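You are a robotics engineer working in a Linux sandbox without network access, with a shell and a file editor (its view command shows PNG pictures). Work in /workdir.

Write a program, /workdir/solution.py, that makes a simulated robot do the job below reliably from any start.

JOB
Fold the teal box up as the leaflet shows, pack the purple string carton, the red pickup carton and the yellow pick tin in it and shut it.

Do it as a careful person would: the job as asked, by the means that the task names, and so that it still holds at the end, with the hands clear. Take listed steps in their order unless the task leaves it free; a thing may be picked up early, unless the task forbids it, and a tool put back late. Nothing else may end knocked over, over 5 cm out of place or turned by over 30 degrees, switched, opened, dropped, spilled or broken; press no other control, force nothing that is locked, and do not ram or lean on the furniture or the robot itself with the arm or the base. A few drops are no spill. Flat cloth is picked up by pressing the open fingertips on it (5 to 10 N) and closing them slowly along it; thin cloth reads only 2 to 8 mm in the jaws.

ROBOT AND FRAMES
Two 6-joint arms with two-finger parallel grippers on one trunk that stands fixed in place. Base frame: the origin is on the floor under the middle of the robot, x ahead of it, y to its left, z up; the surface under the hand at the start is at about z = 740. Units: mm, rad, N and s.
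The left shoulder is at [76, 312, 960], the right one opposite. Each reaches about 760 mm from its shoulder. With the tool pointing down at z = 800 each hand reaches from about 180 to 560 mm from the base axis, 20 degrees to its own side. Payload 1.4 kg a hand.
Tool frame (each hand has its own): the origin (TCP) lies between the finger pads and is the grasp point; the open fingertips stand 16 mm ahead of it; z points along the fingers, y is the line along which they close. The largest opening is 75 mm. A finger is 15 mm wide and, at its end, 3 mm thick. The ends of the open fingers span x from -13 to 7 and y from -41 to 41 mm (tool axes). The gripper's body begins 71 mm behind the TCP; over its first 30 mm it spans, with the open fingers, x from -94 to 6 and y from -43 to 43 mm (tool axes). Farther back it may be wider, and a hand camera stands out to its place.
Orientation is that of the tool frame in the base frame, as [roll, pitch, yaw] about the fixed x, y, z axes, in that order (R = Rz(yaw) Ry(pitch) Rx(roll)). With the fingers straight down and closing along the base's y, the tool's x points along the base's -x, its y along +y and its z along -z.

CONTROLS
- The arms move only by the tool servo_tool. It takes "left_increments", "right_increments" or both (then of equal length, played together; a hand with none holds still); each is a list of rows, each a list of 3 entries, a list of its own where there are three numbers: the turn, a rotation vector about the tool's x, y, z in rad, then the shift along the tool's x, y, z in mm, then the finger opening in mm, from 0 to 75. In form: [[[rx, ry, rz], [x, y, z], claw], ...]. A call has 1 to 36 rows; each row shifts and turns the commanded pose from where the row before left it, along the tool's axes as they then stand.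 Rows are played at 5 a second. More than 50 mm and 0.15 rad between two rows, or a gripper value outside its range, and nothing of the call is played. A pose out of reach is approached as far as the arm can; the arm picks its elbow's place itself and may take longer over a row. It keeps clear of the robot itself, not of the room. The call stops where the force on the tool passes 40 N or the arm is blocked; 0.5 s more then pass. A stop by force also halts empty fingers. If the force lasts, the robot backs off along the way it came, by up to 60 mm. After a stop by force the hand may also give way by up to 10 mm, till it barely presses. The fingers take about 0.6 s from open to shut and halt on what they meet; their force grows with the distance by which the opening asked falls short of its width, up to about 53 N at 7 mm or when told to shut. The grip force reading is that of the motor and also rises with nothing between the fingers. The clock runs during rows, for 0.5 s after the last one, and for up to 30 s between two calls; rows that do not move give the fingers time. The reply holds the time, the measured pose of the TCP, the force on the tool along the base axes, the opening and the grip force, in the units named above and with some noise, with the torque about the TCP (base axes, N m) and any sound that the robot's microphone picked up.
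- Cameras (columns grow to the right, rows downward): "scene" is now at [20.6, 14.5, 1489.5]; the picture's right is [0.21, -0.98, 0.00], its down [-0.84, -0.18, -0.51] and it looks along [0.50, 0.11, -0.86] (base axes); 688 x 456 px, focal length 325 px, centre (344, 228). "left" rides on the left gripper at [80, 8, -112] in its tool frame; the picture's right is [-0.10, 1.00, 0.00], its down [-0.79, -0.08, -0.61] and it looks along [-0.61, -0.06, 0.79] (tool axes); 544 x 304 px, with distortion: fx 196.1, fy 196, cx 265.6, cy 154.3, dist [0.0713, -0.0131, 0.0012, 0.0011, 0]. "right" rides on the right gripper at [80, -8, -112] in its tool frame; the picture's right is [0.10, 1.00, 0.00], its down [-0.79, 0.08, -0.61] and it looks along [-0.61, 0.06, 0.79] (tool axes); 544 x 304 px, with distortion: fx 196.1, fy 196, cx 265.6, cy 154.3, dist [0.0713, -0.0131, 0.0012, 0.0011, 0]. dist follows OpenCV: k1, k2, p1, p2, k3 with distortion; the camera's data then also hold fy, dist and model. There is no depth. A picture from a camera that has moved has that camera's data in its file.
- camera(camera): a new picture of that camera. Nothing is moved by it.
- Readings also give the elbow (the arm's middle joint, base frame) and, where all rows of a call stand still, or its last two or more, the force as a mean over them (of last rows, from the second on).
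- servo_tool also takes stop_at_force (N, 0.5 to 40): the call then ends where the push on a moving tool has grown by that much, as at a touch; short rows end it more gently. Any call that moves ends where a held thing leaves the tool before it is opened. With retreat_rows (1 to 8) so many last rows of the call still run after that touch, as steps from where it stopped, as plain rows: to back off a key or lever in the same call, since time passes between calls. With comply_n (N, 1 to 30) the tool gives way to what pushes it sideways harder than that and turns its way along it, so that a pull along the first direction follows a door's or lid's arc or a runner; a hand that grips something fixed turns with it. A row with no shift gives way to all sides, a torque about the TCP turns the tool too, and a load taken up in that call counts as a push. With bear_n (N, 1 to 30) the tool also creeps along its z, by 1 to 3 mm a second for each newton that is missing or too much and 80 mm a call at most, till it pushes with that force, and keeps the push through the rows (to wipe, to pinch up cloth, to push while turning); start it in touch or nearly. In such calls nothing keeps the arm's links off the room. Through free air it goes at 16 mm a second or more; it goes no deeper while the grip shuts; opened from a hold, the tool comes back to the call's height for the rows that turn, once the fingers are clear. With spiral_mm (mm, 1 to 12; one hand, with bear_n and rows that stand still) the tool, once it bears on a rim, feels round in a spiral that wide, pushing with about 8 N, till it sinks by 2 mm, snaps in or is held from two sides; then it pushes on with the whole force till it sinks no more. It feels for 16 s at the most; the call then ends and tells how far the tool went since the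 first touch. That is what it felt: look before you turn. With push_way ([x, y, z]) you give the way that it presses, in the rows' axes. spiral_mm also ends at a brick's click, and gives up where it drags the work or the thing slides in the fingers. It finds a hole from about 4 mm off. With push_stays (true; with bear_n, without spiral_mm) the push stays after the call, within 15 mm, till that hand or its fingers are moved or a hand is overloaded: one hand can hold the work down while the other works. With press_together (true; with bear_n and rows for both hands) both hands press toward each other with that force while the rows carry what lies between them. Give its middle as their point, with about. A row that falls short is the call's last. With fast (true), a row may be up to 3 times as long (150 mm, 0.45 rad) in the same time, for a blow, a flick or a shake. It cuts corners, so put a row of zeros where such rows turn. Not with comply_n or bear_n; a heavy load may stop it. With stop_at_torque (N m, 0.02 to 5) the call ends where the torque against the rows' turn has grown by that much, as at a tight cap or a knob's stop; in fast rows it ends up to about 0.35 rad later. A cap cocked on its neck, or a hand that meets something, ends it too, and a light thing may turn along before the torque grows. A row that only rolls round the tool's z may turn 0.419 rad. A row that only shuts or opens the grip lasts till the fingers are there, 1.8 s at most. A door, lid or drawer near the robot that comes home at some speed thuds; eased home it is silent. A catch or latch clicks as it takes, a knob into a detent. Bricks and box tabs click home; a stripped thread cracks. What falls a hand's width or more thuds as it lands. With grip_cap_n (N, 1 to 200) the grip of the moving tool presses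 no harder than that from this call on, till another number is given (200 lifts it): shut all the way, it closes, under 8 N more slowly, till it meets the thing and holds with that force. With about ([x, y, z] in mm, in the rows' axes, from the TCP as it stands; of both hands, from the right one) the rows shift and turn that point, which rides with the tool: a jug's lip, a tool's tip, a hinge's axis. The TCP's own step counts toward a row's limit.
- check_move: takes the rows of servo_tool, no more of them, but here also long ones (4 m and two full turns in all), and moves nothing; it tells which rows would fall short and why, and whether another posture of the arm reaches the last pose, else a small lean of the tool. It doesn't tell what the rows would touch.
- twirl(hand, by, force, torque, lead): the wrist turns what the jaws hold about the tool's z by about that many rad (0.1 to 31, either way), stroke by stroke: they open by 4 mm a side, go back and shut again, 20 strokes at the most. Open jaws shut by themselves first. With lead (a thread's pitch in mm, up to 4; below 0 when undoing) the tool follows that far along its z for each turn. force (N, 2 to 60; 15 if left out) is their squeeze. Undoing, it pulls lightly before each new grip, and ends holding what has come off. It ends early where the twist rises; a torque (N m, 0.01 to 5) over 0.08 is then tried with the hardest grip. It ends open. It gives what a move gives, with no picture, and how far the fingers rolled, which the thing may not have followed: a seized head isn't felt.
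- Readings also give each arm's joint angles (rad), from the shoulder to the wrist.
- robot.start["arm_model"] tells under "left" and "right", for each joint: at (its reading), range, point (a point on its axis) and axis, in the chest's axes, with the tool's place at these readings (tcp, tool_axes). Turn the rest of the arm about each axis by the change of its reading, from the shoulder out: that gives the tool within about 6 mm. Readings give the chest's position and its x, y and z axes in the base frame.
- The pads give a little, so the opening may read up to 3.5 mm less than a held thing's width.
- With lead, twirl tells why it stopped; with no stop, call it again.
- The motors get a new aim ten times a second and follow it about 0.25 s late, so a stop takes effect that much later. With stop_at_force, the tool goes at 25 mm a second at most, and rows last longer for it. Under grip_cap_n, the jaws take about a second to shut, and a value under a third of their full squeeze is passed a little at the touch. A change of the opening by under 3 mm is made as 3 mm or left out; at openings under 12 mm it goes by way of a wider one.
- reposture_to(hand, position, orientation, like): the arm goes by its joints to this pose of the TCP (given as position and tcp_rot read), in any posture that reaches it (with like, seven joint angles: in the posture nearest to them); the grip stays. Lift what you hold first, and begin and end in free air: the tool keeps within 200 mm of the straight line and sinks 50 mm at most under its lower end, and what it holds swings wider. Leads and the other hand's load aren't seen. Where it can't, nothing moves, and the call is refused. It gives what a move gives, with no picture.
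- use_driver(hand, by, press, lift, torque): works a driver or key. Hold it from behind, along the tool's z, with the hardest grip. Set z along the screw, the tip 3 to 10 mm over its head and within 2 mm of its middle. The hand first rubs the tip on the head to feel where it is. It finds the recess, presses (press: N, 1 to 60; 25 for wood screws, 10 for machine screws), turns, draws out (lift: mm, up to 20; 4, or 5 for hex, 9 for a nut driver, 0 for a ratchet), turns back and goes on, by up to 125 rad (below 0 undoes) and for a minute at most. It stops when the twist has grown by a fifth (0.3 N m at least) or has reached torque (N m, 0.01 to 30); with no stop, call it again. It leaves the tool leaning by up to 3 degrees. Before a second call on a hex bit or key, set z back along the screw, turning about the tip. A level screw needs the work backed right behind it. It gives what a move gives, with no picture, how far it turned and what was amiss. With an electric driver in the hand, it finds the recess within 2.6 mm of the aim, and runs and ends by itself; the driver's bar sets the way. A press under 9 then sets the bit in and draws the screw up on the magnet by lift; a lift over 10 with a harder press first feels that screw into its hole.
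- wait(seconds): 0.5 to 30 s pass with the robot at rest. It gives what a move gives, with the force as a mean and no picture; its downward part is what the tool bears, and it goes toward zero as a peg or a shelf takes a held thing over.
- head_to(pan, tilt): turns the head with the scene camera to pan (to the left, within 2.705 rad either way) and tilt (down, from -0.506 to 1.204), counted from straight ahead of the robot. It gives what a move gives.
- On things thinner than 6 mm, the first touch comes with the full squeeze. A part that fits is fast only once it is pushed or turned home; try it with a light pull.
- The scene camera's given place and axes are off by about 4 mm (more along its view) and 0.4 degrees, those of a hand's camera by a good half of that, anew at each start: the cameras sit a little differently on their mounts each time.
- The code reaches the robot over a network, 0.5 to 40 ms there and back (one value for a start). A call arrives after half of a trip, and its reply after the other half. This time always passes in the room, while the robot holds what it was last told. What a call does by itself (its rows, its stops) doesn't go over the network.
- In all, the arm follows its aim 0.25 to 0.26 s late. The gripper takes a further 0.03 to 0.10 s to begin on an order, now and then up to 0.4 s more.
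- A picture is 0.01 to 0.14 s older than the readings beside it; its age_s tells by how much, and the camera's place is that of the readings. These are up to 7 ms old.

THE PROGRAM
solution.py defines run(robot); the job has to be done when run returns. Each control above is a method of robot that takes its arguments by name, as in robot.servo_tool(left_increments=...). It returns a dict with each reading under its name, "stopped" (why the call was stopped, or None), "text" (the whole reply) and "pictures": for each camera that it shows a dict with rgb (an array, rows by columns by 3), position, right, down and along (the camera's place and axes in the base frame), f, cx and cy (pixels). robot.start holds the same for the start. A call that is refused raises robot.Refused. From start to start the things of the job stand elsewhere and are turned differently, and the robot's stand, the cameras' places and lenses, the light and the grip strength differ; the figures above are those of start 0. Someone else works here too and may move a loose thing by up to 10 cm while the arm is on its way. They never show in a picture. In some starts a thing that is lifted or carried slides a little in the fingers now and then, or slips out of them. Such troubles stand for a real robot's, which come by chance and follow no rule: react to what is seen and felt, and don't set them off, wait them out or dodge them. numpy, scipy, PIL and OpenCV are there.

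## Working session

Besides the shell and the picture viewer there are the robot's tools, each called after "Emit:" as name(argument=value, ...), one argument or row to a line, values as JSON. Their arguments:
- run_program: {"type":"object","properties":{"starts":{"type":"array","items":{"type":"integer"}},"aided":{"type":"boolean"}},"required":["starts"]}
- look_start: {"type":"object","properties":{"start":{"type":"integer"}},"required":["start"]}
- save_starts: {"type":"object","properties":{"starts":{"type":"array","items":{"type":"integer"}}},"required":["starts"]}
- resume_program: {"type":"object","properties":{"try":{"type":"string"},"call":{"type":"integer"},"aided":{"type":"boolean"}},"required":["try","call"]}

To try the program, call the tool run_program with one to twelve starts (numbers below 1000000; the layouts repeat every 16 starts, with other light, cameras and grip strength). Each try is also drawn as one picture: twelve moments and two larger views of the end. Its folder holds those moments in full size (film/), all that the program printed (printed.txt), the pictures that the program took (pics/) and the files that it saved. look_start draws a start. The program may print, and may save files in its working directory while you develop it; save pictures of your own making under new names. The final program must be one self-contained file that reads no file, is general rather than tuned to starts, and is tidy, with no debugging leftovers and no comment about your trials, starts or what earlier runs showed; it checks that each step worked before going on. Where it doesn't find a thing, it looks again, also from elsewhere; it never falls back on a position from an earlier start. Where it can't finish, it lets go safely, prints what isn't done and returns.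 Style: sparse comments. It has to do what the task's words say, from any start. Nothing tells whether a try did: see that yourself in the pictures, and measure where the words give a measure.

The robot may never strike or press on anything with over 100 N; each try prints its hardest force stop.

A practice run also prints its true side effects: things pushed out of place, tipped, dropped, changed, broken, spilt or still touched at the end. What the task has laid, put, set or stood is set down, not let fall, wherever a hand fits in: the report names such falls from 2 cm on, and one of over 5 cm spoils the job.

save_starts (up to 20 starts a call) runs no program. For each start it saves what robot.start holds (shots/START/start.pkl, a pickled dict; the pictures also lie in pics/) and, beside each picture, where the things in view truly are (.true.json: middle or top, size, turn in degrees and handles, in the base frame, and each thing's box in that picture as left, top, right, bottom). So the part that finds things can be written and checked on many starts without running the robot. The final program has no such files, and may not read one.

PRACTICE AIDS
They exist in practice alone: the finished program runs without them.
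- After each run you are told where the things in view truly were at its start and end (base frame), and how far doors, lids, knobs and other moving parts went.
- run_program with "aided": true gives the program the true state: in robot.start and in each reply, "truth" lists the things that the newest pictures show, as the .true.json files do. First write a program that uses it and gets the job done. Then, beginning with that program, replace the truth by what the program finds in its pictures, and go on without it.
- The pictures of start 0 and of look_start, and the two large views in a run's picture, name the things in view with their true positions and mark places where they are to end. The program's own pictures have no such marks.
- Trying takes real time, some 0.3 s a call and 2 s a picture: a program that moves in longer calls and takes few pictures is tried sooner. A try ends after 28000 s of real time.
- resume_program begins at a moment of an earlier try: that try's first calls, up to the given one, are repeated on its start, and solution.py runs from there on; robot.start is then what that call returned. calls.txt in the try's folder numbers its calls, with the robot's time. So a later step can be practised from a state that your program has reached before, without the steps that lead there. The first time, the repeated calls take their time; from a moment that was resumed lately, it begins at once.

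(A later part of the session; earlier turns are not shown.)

```bash
cd /workdir; ls; cat mk.sh; cat lg.sh; wc -l dev/*.py
```

```text
dev
lg.sh
log.txt
mk.sh
pics
runs
shots
solution.py
start0
cd /workdir; cat dev/a_kin.py dev/x_base.py dev/$1.py > solution.py; python3 -c "import solution"
cut -c1-${2:-230} /workdir/runs/$1*/log.txt 
  195 dev/a_kin.py
   54 dev/cal0.py
   32 dev/cal1.py
   18 dev/e1.py
   31 dev/e10.py
   18 dev/e11.py
   24 dev/e12.py
   35 dev/e13.py
   32 dev/e14.py
   22 dev/e15.py
   19 dev/e16.py
   36 dev/e17.py
   29 dev/e18.py
   35 dev/e19.py
   21 dev/e2.py
   17 dev/e20.py
   21 dev/e21.py
   15 dev/e22.py
   26 dev/e23.py
   13 dev/e24.py
   27 dev/e25.py
   17 dev/e26.py
   10 dev/e27.py
   11 dev/e3.py
   19 dev/e4.py
   15 dev/e5.py
   20 dev/e6.py
   22 dev/e7.py
   32 dev/e8.py
   18 dev/e9.py
   13 dev/geo.py
   17 dev/kp.py
   84 dev/lib0.py
    3 dev/off.py
   11 dev/sheet.py
   16 dev/vis0.py
  374 dev/x_base.py
 1402 total
```

```bash
cd /workdir; cat dev/a_kin.py; cat dev/x_base.py; cat dev/e27.py
```

```text
import cv2
import numpy as np
from scipy.ndimage import map_coordinates
from scipy.optimize import least_squares
from scipy.spatial.transform import Rotation

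TABLE = 740.0
TIP = 16.0
OPEN = 75.0


def V(*a):
    return np.array(a, float)


def rot(v):
    return cv2.Rodrigues(np.asarray(v, float))[0]


def unrot(R):
    return Rotation.from_matrix(R).as_rotvec()


def Rx(deg):
    return rot([np.radians(deg), 0, 0])


def Ry(deg):
    return rot([0, np.radians(deg), 0])


def Rz(deg):
    return rot([0, 0, np.radians(deg)])


def unit(v):
    return np.asarray(v, float) / (np.linalg.norm(v) + 1e-12)


DOWN = np.diag([-1.0, 1.0, -1.0])


class Unfinished(Exception):
    pass


# ---------------------------------------------------------------- arms

class Arm:
    """Kinematics of one arm, and a model of how its true pose differs from its readings."""

    LIMITS = np.array([[-2.583, 3.019], [-1.536, 2.059], [0.035, 3.054], [-1.536, 1.536], [0.035, 3.107], [-2.059, 2.059]])
    # joint offsets (deg), shoulder turn (deg) and shift, camera shift and turn (deg), sag of the joints (deg)
    PRIOR = V(0, 0, 0, 0, 0, 0, 0, -1, 0, 0, 0, 0, 0, 0, 0, 0, 0, 0, 0, .5, -.5, 2, 1.7, 0)
    SPREAD = V(1.2, 1.2, 1.2, 1.2, 1.6, 1.6, .5, .5, .5, 5, 5, 5, 1.6, 1.6, 2, .3, .3, .3, .01, .5, .5, .7, .7, .3)

    def __init__(self, name, start):
        self.name = name
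        s = self.side = 1 if name == 'left' else -1
        self.points = np.array([[60, 300 * s, 919], [80, 300 * s, 960], [80, 300 * s, 1224], [20, 300 * s, 1469],
                                [20, 300 * s, 1543], [20, 300 * s, 1543]], float)
        self.axes = np.array([[0, 0, -s], [0, 1, 0], [0, 1, 0], [0, 1, 0], [-s, 0, 0], [0, 1, 0]], float)
        self.tcp0 = V(64, 133.7 * s, 1543)
        self.tool0 = np.array([[1, 0, 0], [0, 0, -s], [0, s, 0]], float)
        self.par = self.PRIOR.copy()
        self.update(start)
        self.aim = self.read
        self.grip = self.width
        c, C = camera_pose(start['pictures'][name])
        p, R = self.read
        self.mount = R.T @ (c - p), R.T @ C

    def update(self, reply):
        n = self.name
        self.read = V(*reply[n + '_position']), Rotation.from_euler('xyz', reply[n + '_tcp_rot']).as_matrix()
        self.width = reply[n + '_width']
        self.force = V(*reply[n + '_contact_force'])

    def forward(self, q):
        R, t, points, axes = np.eye(3), np.zeros(3), [], []
        for point, axis, angle in zip(self.points, self.axes, q):
            points.append(R @ point + t)
            axes.append(R @ axis)
            Q = rot(axis * angle)
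            t, R = t + R @ (point - Q @ point), R @ Q
        return R @ self.tcp0 + t, R @ self.tool0, np.array(points), np.array(axes)

    def joints(self, p, R):
        """Joint angles for a pose, and the margin left to the limits (negative: out of reach)."""
        s = self.side
        w = p - 166.3 * R[:, 2] - 44 * R[:, 0] - V(60, 300 * s, 960)
        a = np.arctan2(w[1], w[0])
        M = rot([0, 0, -a]) @ R @ self.tool0.T
        pitch = np.arctan2(-s * M[0, 1], -s * M[2, 1])
        r, z = np.hypot(w[0], w[1]) - 20 - 74 * np.sin(pitch), w[2] - 74 * np.cos(pitch)
        upper, fore, d = 264, np.hypot(60, 245), np.hypot(r, z)
        e = np.arccos(np.clip((d * d - upper ** 2 - fore ** 2) / (2 * upper * fore), -1, 1))
        q2 = np.arctan2(r, z) - np.arctan2(fore * np.sin(e), upper + fore * np.cos(e))
        q3 = e + np.arctan2(60, 245)
        q = V(-s * a, q2, q3, (pitch - q2 - q3 + np.pi) % (2 * np.pi) - np.pi,
              np.arccos(np.clip(M[1, 1], -1, 1)), np.arctan2(-s * M[1, 0], s * M[1, 2]))
        return q, min((q - self.LIMITS[:, 0]).min(), (self.LIMITS[:, 1] - q).min(), (upper + fore - d) / 100)

    def posture(self, p, R):
        q = self.joints(p, R)[0]
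        p0, R0, points, axes = self.forward(q)
        load = np.einsum('ij,ij->i', axes, np.cross(p0 - 60 * R0[:, 2] - points, [0, 0, -1])) / 400
        return q, load, p - p0

    def truly(self, posture, par):
        q, load, rest = posture
        p, R = self.forward(q + np.radians(par[:6] + par[18:] * load))[:2]
        Q, o = rot(np.radians(par[6:9])), self.points[0]
        return o + Q @ (p + rest - o) + par[9:12], Q @ R

    def true_of(self, p, R):
        return self.truly(self.posture(p, R), self.par)

    def read_of(self, p, R):
        a, A = p, R
        for _ in range(3):
            t, T = self.true_of(a, A)
            a, A = a + p - t, R @ T.T @ A
        return a, A

    def posture_of(self, picture):
        c, C = camera_pose(picture)
        R = C @ self.mount[1].T
        return self.posture(c - R @ self.mount[0], R)

    def eye(self, posture, par):
        p, R = self.truly(posture, par)
        return p + R @ (self.mount[0] + par[12:15]), R @ rot(np.radians(par[15:18])) @ self.mount[1]

    @property
    def pose(self):
        return self.true_of(*self.read)

    @property
    def goal(self):
        return self.true_of(*self.aim)


def camera_pose(picture):
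    u, _, vt = np.linalg.svd(np.array([picture['right'], picture['down'], picture['along']], float).T)
    return V(*picture['position']), u @ vt


def project(picture, pose, X):
    Y = (X - pose[0]) @ pose[1]
    z = np.maximum(Y[..., 2], 1e-3)
    x, y = Y[..., 0] / z, Y[..., 1] / z
    if 'dist' in picture:
        k1, k2, p1, p2, k3 = picture['dist']
        r2 = np.minimum(x * x + y * y, 3.5)
        g = 1 + r2 * (k1 + r2 * (k2 + r2 * k3))
        x, y = x * g + 2 * p1 * x * y + p2 * (r2 + 2 * x * x), y * g + p1 * (r2 + 2 * y * y) + 2 * p2 * x * y
    return np.stack([picture['f'] * x + picture['cx'], picture.get('fy', picture['f']) * y + picture['cy']], -1) - 0.5


# ---------------------------------------------------------------- the box

CARD = 3.2
# panel: parent, a point of its crease on the flat blank, the way it runs from there
CREASES = {
    'far': ('base', (101.5, 0), (1, 0)), 'near': ('base', (-101.5, 0), (-1, 0)),
    'far front ear': ('far', (101.5, 88.2), (0, 1)), 'near front ear': ('near', (-101.5, 88.2), (0, 1)),
    'far back ear': ('far', (101.5, -88.2), (0, -1)), 'near back ear': ('near', (-101.5, -88.2), (0, -1)),
    'front': ('base', (0, 91.5), (0, 1)), 'top': ('front', (0, 144.6), (0, 1)), 'inner': ('top', (0, 151.4), (0, 1)),
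    'back': ('base', (0, -91.5), (0, -1)), 'lid': ('back', (0, -144.9), (0, -1)), 'flap': ('lid', (0, -317), (0, -1)),
    'far wing': ('lid', (96.8, -230), (1, 0)), 'near wing': ('lid', (-96.8, -230), (-1, 0))}


class Box:
    """The blank: the pose of its base and the angles of its creases, in degrees."""

    def __init__(self, o, B, angles=None):
        self.o, self.B = o, B
        self.angles = dict(angles or dict.fromkeys(CREASES, 0.0))

    def but(self, angles=(), o=None, B=None):
        return Box(self.o if o is None else o, self.B if B is None else B, {**self.angles, **dict(angles)})

    def frame(self, panel):
        """Where the flat blank's coordinates of this panel are now."""
        if panel == 'base':
            return self.o, self.B
        parent, point, way = CREASES[panel]
        o, B = self.frame(parent)
        point, Q = V(*point, CARD / 2), rot(V(way[1], -way[0], 0) * np.radians(self.angles[panel]))
        return o + B @ (point - Q @ point), B @ Q

    def point(self, panel, x, y, z=CARD / 2):
        o, B = self.frame(panel)
        return o + B @ V(x, y, z)
import pickle, json, re
np.set_printoptions(suppress=True, precision=1, linewidth=220)
LOG = open('log.txt', 'w')
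def log(*a):
    print(*a, file=LOG); LOG.flush()
HALF=[(0,203),(37,203),(39,206),(71,206),(73,203),(96.1,203),(99.2,151),(101.5,145),(104.5,147.8),(143,147.8),(153.1,130),(153.1,91),(155,88),(155,-88),(153.1,-91),(153.1,-130),(143,-147.6),(104.5,-147.6),(98,-150),(113,-156.2),(128,-173),(142,-198),(142,-293),(97,-310.5),(92.6,-317),(80.8,-362),(0,-362)]
def flat_samples(ds=5):
    P=np.array(HALF+[(-x,y) for x,y in HALF[-2:0:-1]],float); X=[];N=[]
    for a,b in zip(P,np.roll(P,-1,0)):
        L=np.linalg.norm(b-a)
        if L<9: continue
        for t in np.linspace(3/L,1-3/L,max(2,int(L/ds))):
            X.append(a+(b-a)*t); d=(b-a)/L; N.append([-d[1],d[0]])
    return np.array(X),np.array(N)
def fit_flat(pic,o,B,pose,iters=((30,10),(20,6),(10,3),(5,1.5),(3,.7),(3,.5))):
    X,N=flat_samples(); f=pic['rgb'].astype(np.float32); T=(np.minimum(f[...,1],f[...,2]*1.15)-f[...,0])/(f.max(-1)+20); W=(f[...,0]-f[...,2])/(f.max(-1)+20)
    lin=cv2.GaussianBlur(f[...,0]-f[...,1]*.5,(0,0),.5)
    X3=o+np.c_[X,np.full(len(X),3)]@B.T; N3=np.c_[N,0*N[:,0]]@B.T
    c,R=pose
    for rad,sc in iters:
        Xe=X3.copy(); Xe[:,2]-=3*(((c-X3)*N3).sum(1)>0)
        u=project(pic,(c,R),Xe); D3=np.cross(N3,[0,0,1]); d=project(pic,(c,R),Xe+D3)-u; n=np.c_[-d[:,1],d[:,0]]; n/=np.linalg.norm(n,axis=1)[:,None]+1e-9
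        n*=np.sign(((project(pic,(c,R),Xe+N3)-u)*n).sum(1))[:,None]
        s=np.arange(-rad-3,rad+3.1,.5); pts=u[:,None]+s[None,:,None]*n[:,None]
        g=lambda im: map_coordinates(im,[pts[...,1],pts[...,0]],order=1,cval=np.nan)
        t=g(T); w=g(W); l=g(lin)
        ok=(t[:,:-12]>.2)&(w[:,12:]>.15); gr=np.nan_to_num(l[:,7:-5]-l[:,5:-7])*ok
        k=(gr*np.exp(-(s[6:-6]/rad)**2/2)).argmax(1); k=np.clip(k,1,gr.shape[1]-2); r=np.arange(len(k))
        good=(gr[r,k]>8)&(((Xe-c)@R)[:,2]>30)
        a_,b_,c_=gr[r,k-1],gr[r,k],gr[r,k+1]; off=s[6:-6][k]+.5*np.clip(.5*(a_-c_)/(a_-2*b_+c_-1e-6),-1,1)
        m=u+off[:,None]*n
        if good.sum()<25: return None
        res=lambda x: ((project(pic,(c+x[:3],rot(x[3:]/200)@R),Xe[good])-m[good])*n[good]).sum(1)
        sol=least_squares(lambda x: np.r_[res(x),x*.02],np.zeros(6),loss='cauchy',f_scale=sc); x=sol.x
        e=res(x); c,R=c+x[:3],rot(x[3:]/200)@R
    cov=np.linalg.inv(sol.jac.T@sol.jac)*.25
    return (c,R),np.linalg.cholesky(np.linalg.inv(cov+np.eye(6)*.09)).T,good.sum(),np.median(abs(e))

class Bot:
    def __init__(s, robot, resume=None):
        s.r = robot; s.last = robot.start; s.shots = []
        s.states = {}
        if resume:
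            S = pickle.load(open('/workdir/runs/%s/states.pkl' % resume, 'rb')); k = min(S, key=lambda c: abs(c - robot.start['clock']))
            s.L, s.R = Arm.__new__(Arm), Arm.__new__(Arm)
            s.L.__dict__, s.R.__dict__, s.truth = pickle.loads(S[k]); s.fresh = set()
            return
        s.L, s.R = Arm('left', robot.start), Arm('right', robot.start)
        s.truth = {}; s.see(robot.start)
    def see(s, r):
        s.fresh = set()
        for t in r.get('truth', []): s.truth[t['name']] = t; s.fresh.add(t['name'])
    def frame(s):
        t = s.truth['teal box']; return V(t['centre'][0], t['centre'][1], 740), Rz(t['yaw'] - 180)
    def state(s):
        b = s.truth['teal box']
        return ' '.join('%s=%.1f%s' % (''.join(w[0] for w in k[9:].split()), t['now'], '' if k in s.fresh else '?') for k, t in sorted(s.truth.items()) if 'now' in t and abs(t['now']) > 0.6) + ' box %s %s tilt %s' % (b['centre'], b['yaw'], b['tilt'])
    def shot(s, cam, tag=''):
        r = s.r.camera(camera=cam); s.see(r)
        s.shots.append(dict(cam=cam, tag=tag, pic=r['pictures'][cam], truth=r.get('truth'), arms={a.name: (a.pose, a.width) for a in (s.L, s.R)}))
        log('   [%d %s %s]' % (len(s.shots) - 1, cam, tag), s.state())
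        return r['pictures'][cam]
    def save(s):
        pickle.dump(s.shots, open('shots.pkl', 'wb'))
        pickle.dump(s.states, open('states.pkl', 'wb'))
    def take(s, r):
        s.last = r
        for a in (s.L, s.R): a.update(r)
    def go(s, *moves, step=30, turn=0.12, rest=0, quiet=False, **kw):
        """moves: (arm, p, R, grip) or (arm, [(p, R, grip), ...])"""
        paths = {m[0]: (m[1] if len(m) == 2 else [m[1:]]) for m in moves}
        K = max(len(p) for p in paths.values()); rows = {a: [] for a in paths}; cur = {a: (*a.goal, a.grip) for a in paths}
        for k in range(K):
            tg = {a: p[min(k, len(p) - 1)] for a, p in paths.items()}
            n = max(max(1, np.ceil(np.linalg.norm(tg[a][0] - cur[a][0]) / step - .01), np.ceil(np.linalg.norm(unrot(cur[a][1].T @ tg[a][1])) / turn - .01)) for a in paths)
            for a in paths:
                (p0, R0, g0), (p1, R1, g1) = cur[a], tg[a]; w = unrot(R0.T @ R1)
                for t in np.arange(1, n + 1) / n:
                    p, R = a.read_of(p0 + (p1 - p0) * t, R0 @ rot(w * t))
                    m = a.joints(p, R)[1]
                    if m < 0: log('!! unreachable', a.name, p, m, a.joints(p, R)[0]); raise Unfinished
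                    rows[a].append((p, R, float(g0 + (g1 - g0) * t)))
                cur[a] = tg[a]
        for a in paths: rows[a] += rows[a][-1:] * rest
        extra = []
        for _ in range(12):
            before = {a: (*a.aim, a.grip) for a in (s.L, s.R)}; inc = {}
            for a, P in rows.items():
                Z = [before[a]] + P[:36]
                inc[a.name + '_increments'] = [[unrot(Q.T @ R).tolist(), (Q.T @ (p - q)).tolist(), g] for (q, Q, _), (p, R, g) in zip(Z, Z[1:])]
                a.aim, a.grip = Z[-1][:2], Z[-1][2]
            s.take(s.r.servo_tool(**inc, **kw)); why = s.last['stopped'] or ''
            extra += [l for l in s.last['text'].split('\n') if not l.startswith(('left_', 'right_', 'chest', 'head', 'clock', 'left joints', 'right joints', 'stops so far'))]
            if why or 'hand out of reach' in s.last['text']:
                for a in (s.L, s.R): a.aim = a.read
                if 'left the tool' not in why: break
                k = int(re.search(r'row (\d+)', s.last['text']).group(1)) - 1; N = len(next(iter(rows.values())))
                rows = {a: rows[a][k:] if a in rows else [before[a]] * (N - k) for a in (s.L, s.R)}
                n = int(max(np.ceil(max(np.linalg.norm(P[0][0] - a.aim[0]) / 45, np.linalg.norm(unrot(a.aim[1].T @ P[0][1])) / .14)) for a, P in rows.items()))
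                for a, P in rows.items():
                    w = unrot(a.aim[1].T @ P[0][1]); rows[a] = [(a.aim[0] + (P[0][0] - a.aim[0]) * t, a.aim[1] @ rot(w * t), P[0][2]) for t in np.arange(1, n) / n] + P
                continue
            rows = {a: P[36:] for a, P in rows.items()}
            if not next(iter(rows.values())): break
        o, B = s.frame()
        for a in paths:
            p, R = a.pose
            if not quiet or extra: log('%.0f' % s.last['clock'], a.name, 'tip', B.T @ (p + TIP * R[:, 2] - o), 'err', B.T @ (a.read[0] - a.aim[0]), 'rot', np.degrees(B.T @ unrot(a.read[1] @ a.aim[1].T)), 'F', B.T @ a.force, 'w', a.width, str([e[:70] + e[250:] if "left the tool" in e else e[:200] for e in extra] or ''))
        if 'hand out of reach' in s.last['text']: raise Unfinished
        s.states[s.last['clock']] = pickle.dumps((s.L.__dict__, s.R.__dict__, s.truth))
        return s.last
    def ok(s, a, path):
        rows = []; q, Q = a.aim
        for p, R, g in path:
            p, R = a.read_of(p, R)
            if a.joints(p, R)[1] < .02: return False
            rows.append([unrot(Q.T @ R).tolist(), (Q.T @ (p - q)).tolist(), float(g)]); q, Q = p, R
< truncated lines 313-390 >
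...0)
NAMES = {'far': 'left side', 'near': 'right side', 'far front ear': 'left front ear', 'near front ear': 'right front ear', 'far back ear': 'left back ear', 'near back ear': 'right back ear', 'front': 'front wall', 'top': 'wall top', 'inner': 'inner wall', 'back': 'back wall', 'lid': 'lid', 'flap': 'lid flap', 'far wing': 'left lid wing', 'near wing': 'right lid wing'}
MID = {'base': (0, 0), 'far': (128.2, 0), 'near': (-128.2, 0), 'far front ear': (128.8, 118), 'near front ear': (-128.8, 118), 'far back ear': (128.8, -118), 'near back ear': (-128.8, -118), 'front': (0, 118), 'top': (0, 148), 'inner': (0, 177.5), 'back': (0, -118.2), 'lid': (0, -231), 'flap': (0, -339.5), 'far wing': (119.3, -234), 'near wing': (-119.3, -234)}
def true_box(truth, fresh=None):
    ang = {k: truth.get('teal box ' + n, {}).get('now', 0.) for k, n in NAMES.items()}
    m = Box(V(0, 0, 0), np.eye(3), ang); A = []; P = []
    for k in MID:
        n = 'teal box' if k == 'base' else 'teal box ' + NAMES[k]; c = k; ok = n in truth and (fresh is None or n in fresh)
        while c != 'base':
            ok &= fresh is None or 'teal box ' + NAMES[c] in fresh; c = CREASES[c][0]
        if ok and 'wing' not in k: A.append(m.point(k, *MID[k])); P.append(truth[n]['centre'])
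    A, P = np.array(A).reshape(-1, 3), np.array(P).reshape(-1, 3); t = truth['teal box']
    if len(A) >= 4 and t['tilt'] > 0:
        B = Rotation.align_vectors(P - P.mean(0), A - A.mean(0))[0].as_matrix(); return Box(P.mean(0) - B @ A.mean(0), B, ang)
    return Box(V(*t['centre'][:2], TABLE), Rz(t['yaw'] - 180), ang)
def tip(p, Q, w=0, f=0):
    return p - Q @ V(0, f * w / 2, TIP), Q, w
def grip(box, panel, r, h=0, lean=0, w=0, camera=None, f=0, off=0):
    """tool pose with the tips r from the crease, h along it, in the panel's plane, pointing at the crease"""
    _, pt, way = CREASES[panel]; o, B = box.frame(panel); u = V(*way, 0); al = np.abs(V(way[1], way[0], 0))
    Q = tool(B @ (-u * np.cos(np.radians(lean)) + al * np.sin(np.radians(lean))), B[:, 2])
    if Q[:, 0] @ camera < 0: Q = Q @ Rz(180)
    f = f * np.sign(Q[:, 1] @ B[:, 2])
    return tip(o + B @ (V(*pt, CARD / 2 + off) + u * r + al * h), Q, w, f)
def worst(a, path):
    return min(margin(a, *p) for p in dense(path))
def carried(a, box):
    p, Q = a.goal; rel = box.B.T @ (p - box.o), box.B.T @ Q
    return lambda m, lift=0: (m.o + m.B @ rel[0] + V(0, 0, lift), m.B @ rel[1], 0)
def where(a, box, panel):
    o, B = box.frame(panel); p, Q = a.pose; return B.T @ (p + TIP * Q[:, 2] - o), np.degrees(np.arcsin(B[:, 2] @ Q[:, 2]))
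def now(b, cam='scene', tag=''):
    b.shot(cam, tag); return true_box(b.truth, b.fresh)
def dense(path, n=3):
    return [path[0]] + [(a[0] + (c[0] - a[0]) * t, a[1] @ rot(unrot(a[1].T @ c[1]) * t), c[2]) for a, c in zip(path, path[1:]) for t in np.arange(1, n + 1) / n]
def pinch(box, panel, angle, r, h, lean, cam, length=53.5, inside=22):
    """approach and closing paths that take a panel and leave it at this angle"""
    m = np.radians(angle - box.angles[panel]); bent = box.but({panel: angle})
    under = max(length * np.sin(m), 0) + 12; wide = min(OPEN, under + inside)
    def pose(back, t):
        p, Q, w = grip(bent, panel, r, h, lean, wide * t, cam, off=(wide / 2 - under) * t); return p - back * Q[:, 2], Q, w
    return [pose(60, 1), pose(0, 1)], [pose(0, t) for t in (.8, .6, .4, .2, 0)]
def ear_path(box, side, end, lean, top=162, rho=36, d=18):
    out = 50 * np.cos(np.radians(box.angles[side]))
    o, B = box.but({side: 90}).frame(side); sx = 1 if side == 'far' else -1
    U, W, N = B @ V(sx, 0, 0), B @ V(0, end, 0), B[:, 2]; hinge = o + B @ V(sx * 153.1, end * 88.2, CARD / 2)
    z = -U * np.cos(np.radians(lean)) + W * np.sin(np.radians(lean)); Q = tool(z, N)
    if Q[:, 0] @ W > 0: Q = Q @ Rz(180)
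    f = np.sign(Q[:, 1] @ N)
    def pose(e, up=0, more=0, out=0):
        c, s = np.cos(np.radians(e)), np.sin(np.radians(e))
        v, n = rho * c + 1.6 * s + 7 + d * np.tan(np.radians(lean)), rho * s - 1.6 * c - 6.5 * np.clip((100 - e) / 20, 0, 1)
        w = max(n + 1.6 + np.clip((110 - e) / 3, 0, 14), 14) + more
        return tip(hinge + W * v + N * (n + more * .7 - out) + U * (up - d), Q, w, f)
    return [pose(0, 50, 0, out + 12), pose(0, 0, 0, out + 12)], [pose(e) for e in np.linspace(0, top, 14)], [pose(top, 0, 20), pose(top, 45, 45)]
def ear_turn(box, side, end, upright=85, top=160, rho=35, depth=16, start=12, lean=0, flip=1):
    name = side + (' front ear' if end > 0 else ' back ear'); sx = 1 if side == 'far' else -1
    def pose(e, w=0, up=0, a=upright):
        o, B = box.but({side: a, name: e}).frame(name); Q = tool(B @ V(-sx, end * np.tan(np.radians(lean)), 0), B[:, 2])
        if Q[:, 0] @ B[:, 1] * end * sx * flip < 0: Q = Q @ Rz(180)
        return tip(o + B @ V(sx * (153.1 - depth + up), end * (88.2 + rho), CARD / 2), Q, w)
    e = max(box.angles[name], start); d = pose(box.angles[name])[0] - pose(e)[0]
    return [(p + d, Q, w) for p, Q, w in (pose(e, 55, 40), pose(e, 55))] + [pose(e)], [pose(a) for a in np.linspace(e, top, 12)], [pose(top - 25), pose(top - 50), pose(90, 0), pose(90, 40), pose(90, 40, 35)]
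def spot(pose, w, f):
    return pose[0] + pose[1] @ V(0, f * w / 2, TIP)
def follow(b, a, chunks, f=0, gain=.8, most=35, off=None, **kw):
    """chunks of (pose, lead); after each the finger's lag is added to the lead"""
    off = V(0, 0, 0) if off is None else off
    for C in chunks:
        old, off = off, off + 0
        b.go((a, [(p + d + off, Q, w) for (p, Q, w), d in C]), rest=1, quiet=True, **kw)
        (p, Q, w), d = C[-1]; e = spot((p, Q), w, f) - spot(a.pose, a.width, f); off = off + gain * e
        off *= min(1, most / (np.linalg.norm(off) + 1e-9))
        log('   follow %.0f' % b.last['clock'], 'at', FR[1].T @ (spot(a.pose, a.width, f) - FR[0]), 'e', FR[1].T @ e, 'off', FR[1].T @ off, 'F', FR[1].T @ a.force, 'w', a.width)
    return off
STIFF = V(80, 80, 80, 22, 12, 12)
def pushing(a, pose, force, f=0):
    """the aim at which the arm, pushing with this force, comes to rest at the pose"""
    p, Q, w = pose; q = a.joints(p, Q)[0]; p0, Q0, P, A = a.forward(q)
    p1, Q1 = a.forward(q + np.cross(A, spot((p, Q), w, f) - P) @ force / 1000 / STIFF)[:2]
    return p + p1 - p0, Q1 @ Q0.T @ Q, w
def elev(a):
    z = FR[1].T @ a.pose[1][:, 2]; return np.degrees(np.arctan2(-z[2], -z[1]))
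def wing_grip(box, wing, rho=32, depth=16, lean=20, flip=1, w=0, back=0):
    sx = 1 if wing == 'far wing' else -1; o, B = box.frame(wing)
    Q = tool(B @ V(-sx * np.sin(np.radians(lean)), np.cos(np.radians(lean)), 0), B[:, 2])
    if Q[:, 0] @ B[:, 0] * sx * flip > 0: Q = Q @ Rz(180)
    return tip(o + B @ V(sx * (96.8 + rho), -310.5 + .39 * rho + depth, CARD / 2) - back * Q[:, 2], Q, w)
def pitched(bx, a):
    h = bx.point('base', 0, -91.5); Q = rot(bx.B[:, 0] * np.radians(a)); return bx.but({'back': a}, h + Q @ (bx.o - h), Q @ bx.B)
def wall_grip(m, X, z=22, lean=21, w=0, up=0):
    return tip(m.point('base', X, 88.2, z) + V(0, 0, up), m.B @ Ry(-lean) @ DOWN, w)
def placed(m, x, y, th):
    return m.but(o=V(x, y, TABLE), B=Rz(th))
def heading(m):
    return np.degrees(np.arctan2(m.B[1, 0], m.B[0, 0]))
def slide(m, x, y, th, n=6):
    return [placed(m, *(V(*m.o[:2], heading(m)) * (1 - t) + V(x, y, th) * t)) for t in np.arange(1, n + 1) / n]
PARK = {'left': (V(280, 400, 950), DOWN, 0), 'right': (V(280, -400, 950), DOWN, 0)}
def up(a, d, w=None):
    p, Q = a.goal; return p + V(0, 0, d), Q, a.grip if w is None else w
def tilted(bx, a):
    h = bx.point('base', 0, 93, 0); Q = rot(bx.B[:, 0] * np.radians(-a)); return bx.but(o=h + Q @ (bx.o - h), B=Q @ bx.B)
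def wrist(a, P): return a.forward(a.joints(P[0], P[1])[0])[2][4]
def pusher(bx, p, az, el):
    Q = tool(bx.B @ direction(az, el), V(0, 0, 1))
    if Q[:, 0] @ bx.B[:, 0] > 0: Q = Q @ Rz(180)
    return tip(p, Q)
def raise_path(bx, az=48, X=-30):
    p, Q, w = pusher(bx, bx.point('base', X, -222, 42), az, 25); start = [(p - 90 * Q[:, 2], Q, w), (p, Q, w)]
    arc = [pusher(bx, bx.but({'back': a, 'lid': l}).point('lid', X, -r, -3), az, el) for a, l, r, el in ((30, 0, 225, 25), (45, 0, 220, 25), (60, 0, 210, 25), (75, 0, 205, 25), (90, 2, 205, 25), (90, 8, 240, 30), (90, 20, 270, 35), (90, 37, 280, 45))]
    return start, arc
def swing(a, *poses):
    out = []; P0 = (*a.goal, a.grip)
    for P1 in poses:
        q0, q1 = a.joints(*P0[:2])[0], a.joints(*P1[:2])[0]; n = int(np.ceil(max(abs(q1 - q0).max() / .1, .01)))
        out += [(*a.forward(q0 + (q1 - q0) * t)[:2], P0[2] + (P1[2] - P0[2]) * t) for t in np.arange(1, n + 1) / n]; P0 = P1
    return out
def wing_turn(box, wing, lean, lid, top=156, rho=33, depth=16):
    a0, l0 = box.angles['back'], box.angles['lid']; e0 = max(box.angles[wing], 8)
    def pose(e, l, w=0, back=0): return wing_grip(box.but({wing: e, 'lid': l}), wing, rho, depth, lean, w=w, back=back)
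    rest = max(l0, .55 * lid)
    return [pose(e0, l0, 60, 45), pose(e0, l0, 60), pose(e0, l0)], [pose(e, l0 + (lid - l0) * min(1, (e - e0) / 100)) for e in np.linspace(e0, top, 14)[1:]], [pose(top - 25, lid), pose(top - 50, (lid + rest) / 2), pose(90, rest), pose(90, rest, 40), pose(90, rest, 40, 45)]
RSIDE = (V(250, -600, 1000), Ry(-30) @ Rz(-50) @ DOWN, 0)
def apart(b, path):
    return min(np.linalg.norm(wrist(b.R, P) - wrist(b.L, b.L.goal)) for P in path)
def do_wing(b, robot, wing, lids, **kw):
    R = b.R; box = now(b)
    def score(lean, lid): P = sum(wing_turn(box, wing, lean, lid, **kw), []); return min(worst(R, P), (apart(b, P) - 190) / 100)
    opts = [(round(score(lean, lid) + lean * .005, 2), lean, lid) for lean in (15, 8, 0) for lid in lids]
    m, lean, lid = max(opts); log(wing, str(opts).replace('np.float64', '')); A, T, Z = wing_turn(box, wing, lean, lid, **kw)
    b.go((R, route(b, R, A[0], box) + A[1:2]), rest=1); b.shot('right', 'at')
    b.go((R, A[2:]), rest=3); log(where(R, true_box(b.truth), wing))
    b.go((R, T), rest=2); b.shot('right', 'top'); b.shot('scene', 'top'); robot.wait(seconds=8)
    b.go((R, Z), rest=1); b.shot('right', 'rest')
def flap_turn(box, lean, h, top, total, r=27):
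    a0, l0, f0 = (box.angles[k] for k in ('back', 'lid', 'flap')); low = (total - top) / (a0 + l0)
    def pose(f, t, w=0, back=0):
        k = 1 + (low - 1) * t; p, Q, w = grip(box.but({'back': a0 + (l0 + a0) * (k - 1) / 2, 'lid': l0 + (l0 + a0) * (k - 1) / 2, 'flap': f}), 'flap', r, h, lean, w, -box.B[:, 0]); return p - back * Q[:, 2], Q, w
    return [pose(f0 + 5, 0, 65, 50), pose(f0 + 5, 0, 65), pose(f0 + 5, 0)], [pose(f0 + 5 + (top - f0 - 5) * t, t) for t in np.linspace(0, 1, 12)[1:]], [pose(top * .8, .8), pose(top * .6, .4), pose(top * .58, .15), pose(top * .58, .15, 50), pose(top * .58, .15, 50, 45)]
def do_flap(b, robot, top=120):
    R = b.R; box = now(b)
    def score(*o): P = sum(flap_turn(box, *o), []); return min(worst(R, P), (apart(b, P) - 190) / 100)
    opts = [(round(score(lean, h, top, total), 2), lean, h, top, total) for lean in (0, 15, 30) for h in (10, 40) for total in (top + 15, top + 30)]
    log('flap', str(opts).replace('np.float64', '')); A, T, Z = flap_turn(box, *max(opts)[1:])
    b.go((R, route(b, R, A[0], box) + A[1:2]), rest=1); b.shot('right', 'at')
    b.go((R, A[2:]), rest=3); log(where(R, true_box(b.truth), 'flap'))
    b.go((R, T), rest=2); b.shot('right', 'top'); b.shot('scene', 'top'); robot.wait(seconds=6)
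    b.go((R, Z), rest=1); b.shot('right', 'rest')
SHAPES = {'base': [(100, 90), (100, -90), (-100, -90), (-100, 90)], 'far': [(103, 88), (155, 88), (155, -88), (103, -88)],
    'far front ear': [(104.5, 90), (104.5, 147.7), (143, 147.7), (153.1, 130), (153.1, 90)], 'front': [(-101, 93), (-101, 144), (101, 144), (101, 93)],
    'inner': [(-99, 152), (-96, 203), (96, 203), (99, 152)], 'back': [(-101, -93), (101, -93), (101, -144), (-101, -144)],
    'lid': [(-96, -146), (96, -146), (96, -316), (-96, -316)], 'flap': [(-92.6, -318), (92.6, -318), (80.8, -362), (-80.8, -362)],
    'far wing': [(98, -150), (113, -156.2), (128, -173), (142, -198), (142, -293), (97.5, -310.5)]}
SHAPES['far back ear'] = [(x, -y) for x, y in SHAPES['far front ear']]
SHAPES.update({k.replace('far', 'near'): [(-x, y) for x, y in v] for k, v in SHAPES.items() if 'far' in k})
def cloud(box):
    out = []
    for k, S in SHAPES.items():
        S = np.array(S, float); c = S.mean(0); o, B = box.frame(k)
        E = np.vstack([np.linspace(a, e, int(np.linalg.norm(e - a) / 20) + 1, endpoint=False) for a, e in zip(S, np.roll(S, -1, 0))])
        E = np.vstack([E] + [c + (E[::2] - c) * t for t in ((.7, .35) if k in ('base', 'lid') else ())]); out.append(o + np.c_[E, np.full(len(E), 1.6)] @ B.T)
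    return np.vstack(out)
def balls(a, q, g):
    p, Q, P, _ = a.forward(q); h = g / 2
    T = np.array([[-44, 0, -125, 30], [80, 8 * a.side, -112, 28], [30, 0, -112, 20]] + [[x, s * y, z, r] for s in (1, -1) for x, y, z, r in ((-70, 22, -85, 26), (-18, 22, -85, 26), (-12, h + 10, -40, 18), (-50, h + 12, -50, 16), (-3, h + 4, -12, 11), (0, h, 9, 7))], float)
    return np.vstack([p + T[:, :3] @ Q.T, np.linspace(P[2], P[3], 5), P[4]]), np.r_[T[:, 3], [40] * 6]
def route(b, a, pose, box, room=22):
    other = b.L if a is b.R else b.R; X = cloud(box); O, r = balls(other, other.joints(*other.goal)[0], other.grip); g = max(a.grip, pose[2])
    def gap(q):
        C, s = balls(a, q, g); d = np.linalg.norm(C[:, None] - X, axis=2).min(1) - s
        return min(d.min(), (C[:, 2] - s).min() - TABLE - 25, (np.linalg.norm(C[:, None] - O, axis=2) - r - s[:, None]).min() - 35, room + body_gap(a, *a.forward(q)[:2], g) - 12)
    q0, q1 = a.joints(*a.goal)[0], a.joints(*pose[:2])[0]; g0, g1 = gap(q0), gap(q1); rng = np.random.default_rng(0)
    vias = np.clip((q0 + q1) / 2 + rng.normal(size=(400, 6)) * rng.uniform(.1, .8, (400, 1)), a.LIMITS[:, 0] + .15, a.LIMITS[:, 1] - .15)
    cost = np.linalg.norm(vias - q0, axis=1) + np.linalg.norm(vias - q1, axis=1)
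    for k, via in enumerate([(q0 + q1) / 2] + list(vias[cost.argsort()])):
        path = np.vstack([np.linspace(u, v, int(abs(v - u).max() / .08) + 2)[1:] for u, v in ((q0, via), (via, q1))])
        if all(gap(q) > min(room, g0 + 40 * abs(q - q0).max() - 3, g1 + 40 * abs(q - q1).max() - 3) for q in path[rng.permutation(len(path))]):
            log('   route', a.name, k, len(path), 'ends %.0f %.0f' % (g0, g1)); return [(*a.forward(q)[:2], pose[2]) for q in path]
    log('no route', g0, g1); raise Unfinished
RESUME = '065_start1'
def main(b, robot):
    setframe(b); L, R = b.L, b.R
    do_wing(b, robot, 'far wing', (50,))
    do_wing(b, robot, 'near wing', (28, 36))
    box = now(b); b.go((R, route(b, R, RSIDE, box)), quiet=True)
    path = slide(box, 420, -140, -10); m = path[-1]
    b.go((L, [wall_grip(x, -25, z=17, up=0) for x in path] + [wall_grip(m, -25, z=17, up=-6)]), rest=2); b.shot('scene', 'turned'); setframe(b)
    do_flap(b, robot)
    box = now(b); b.go((R, route(b, R, RSIDE, box)), quiet=True); now(b)
```

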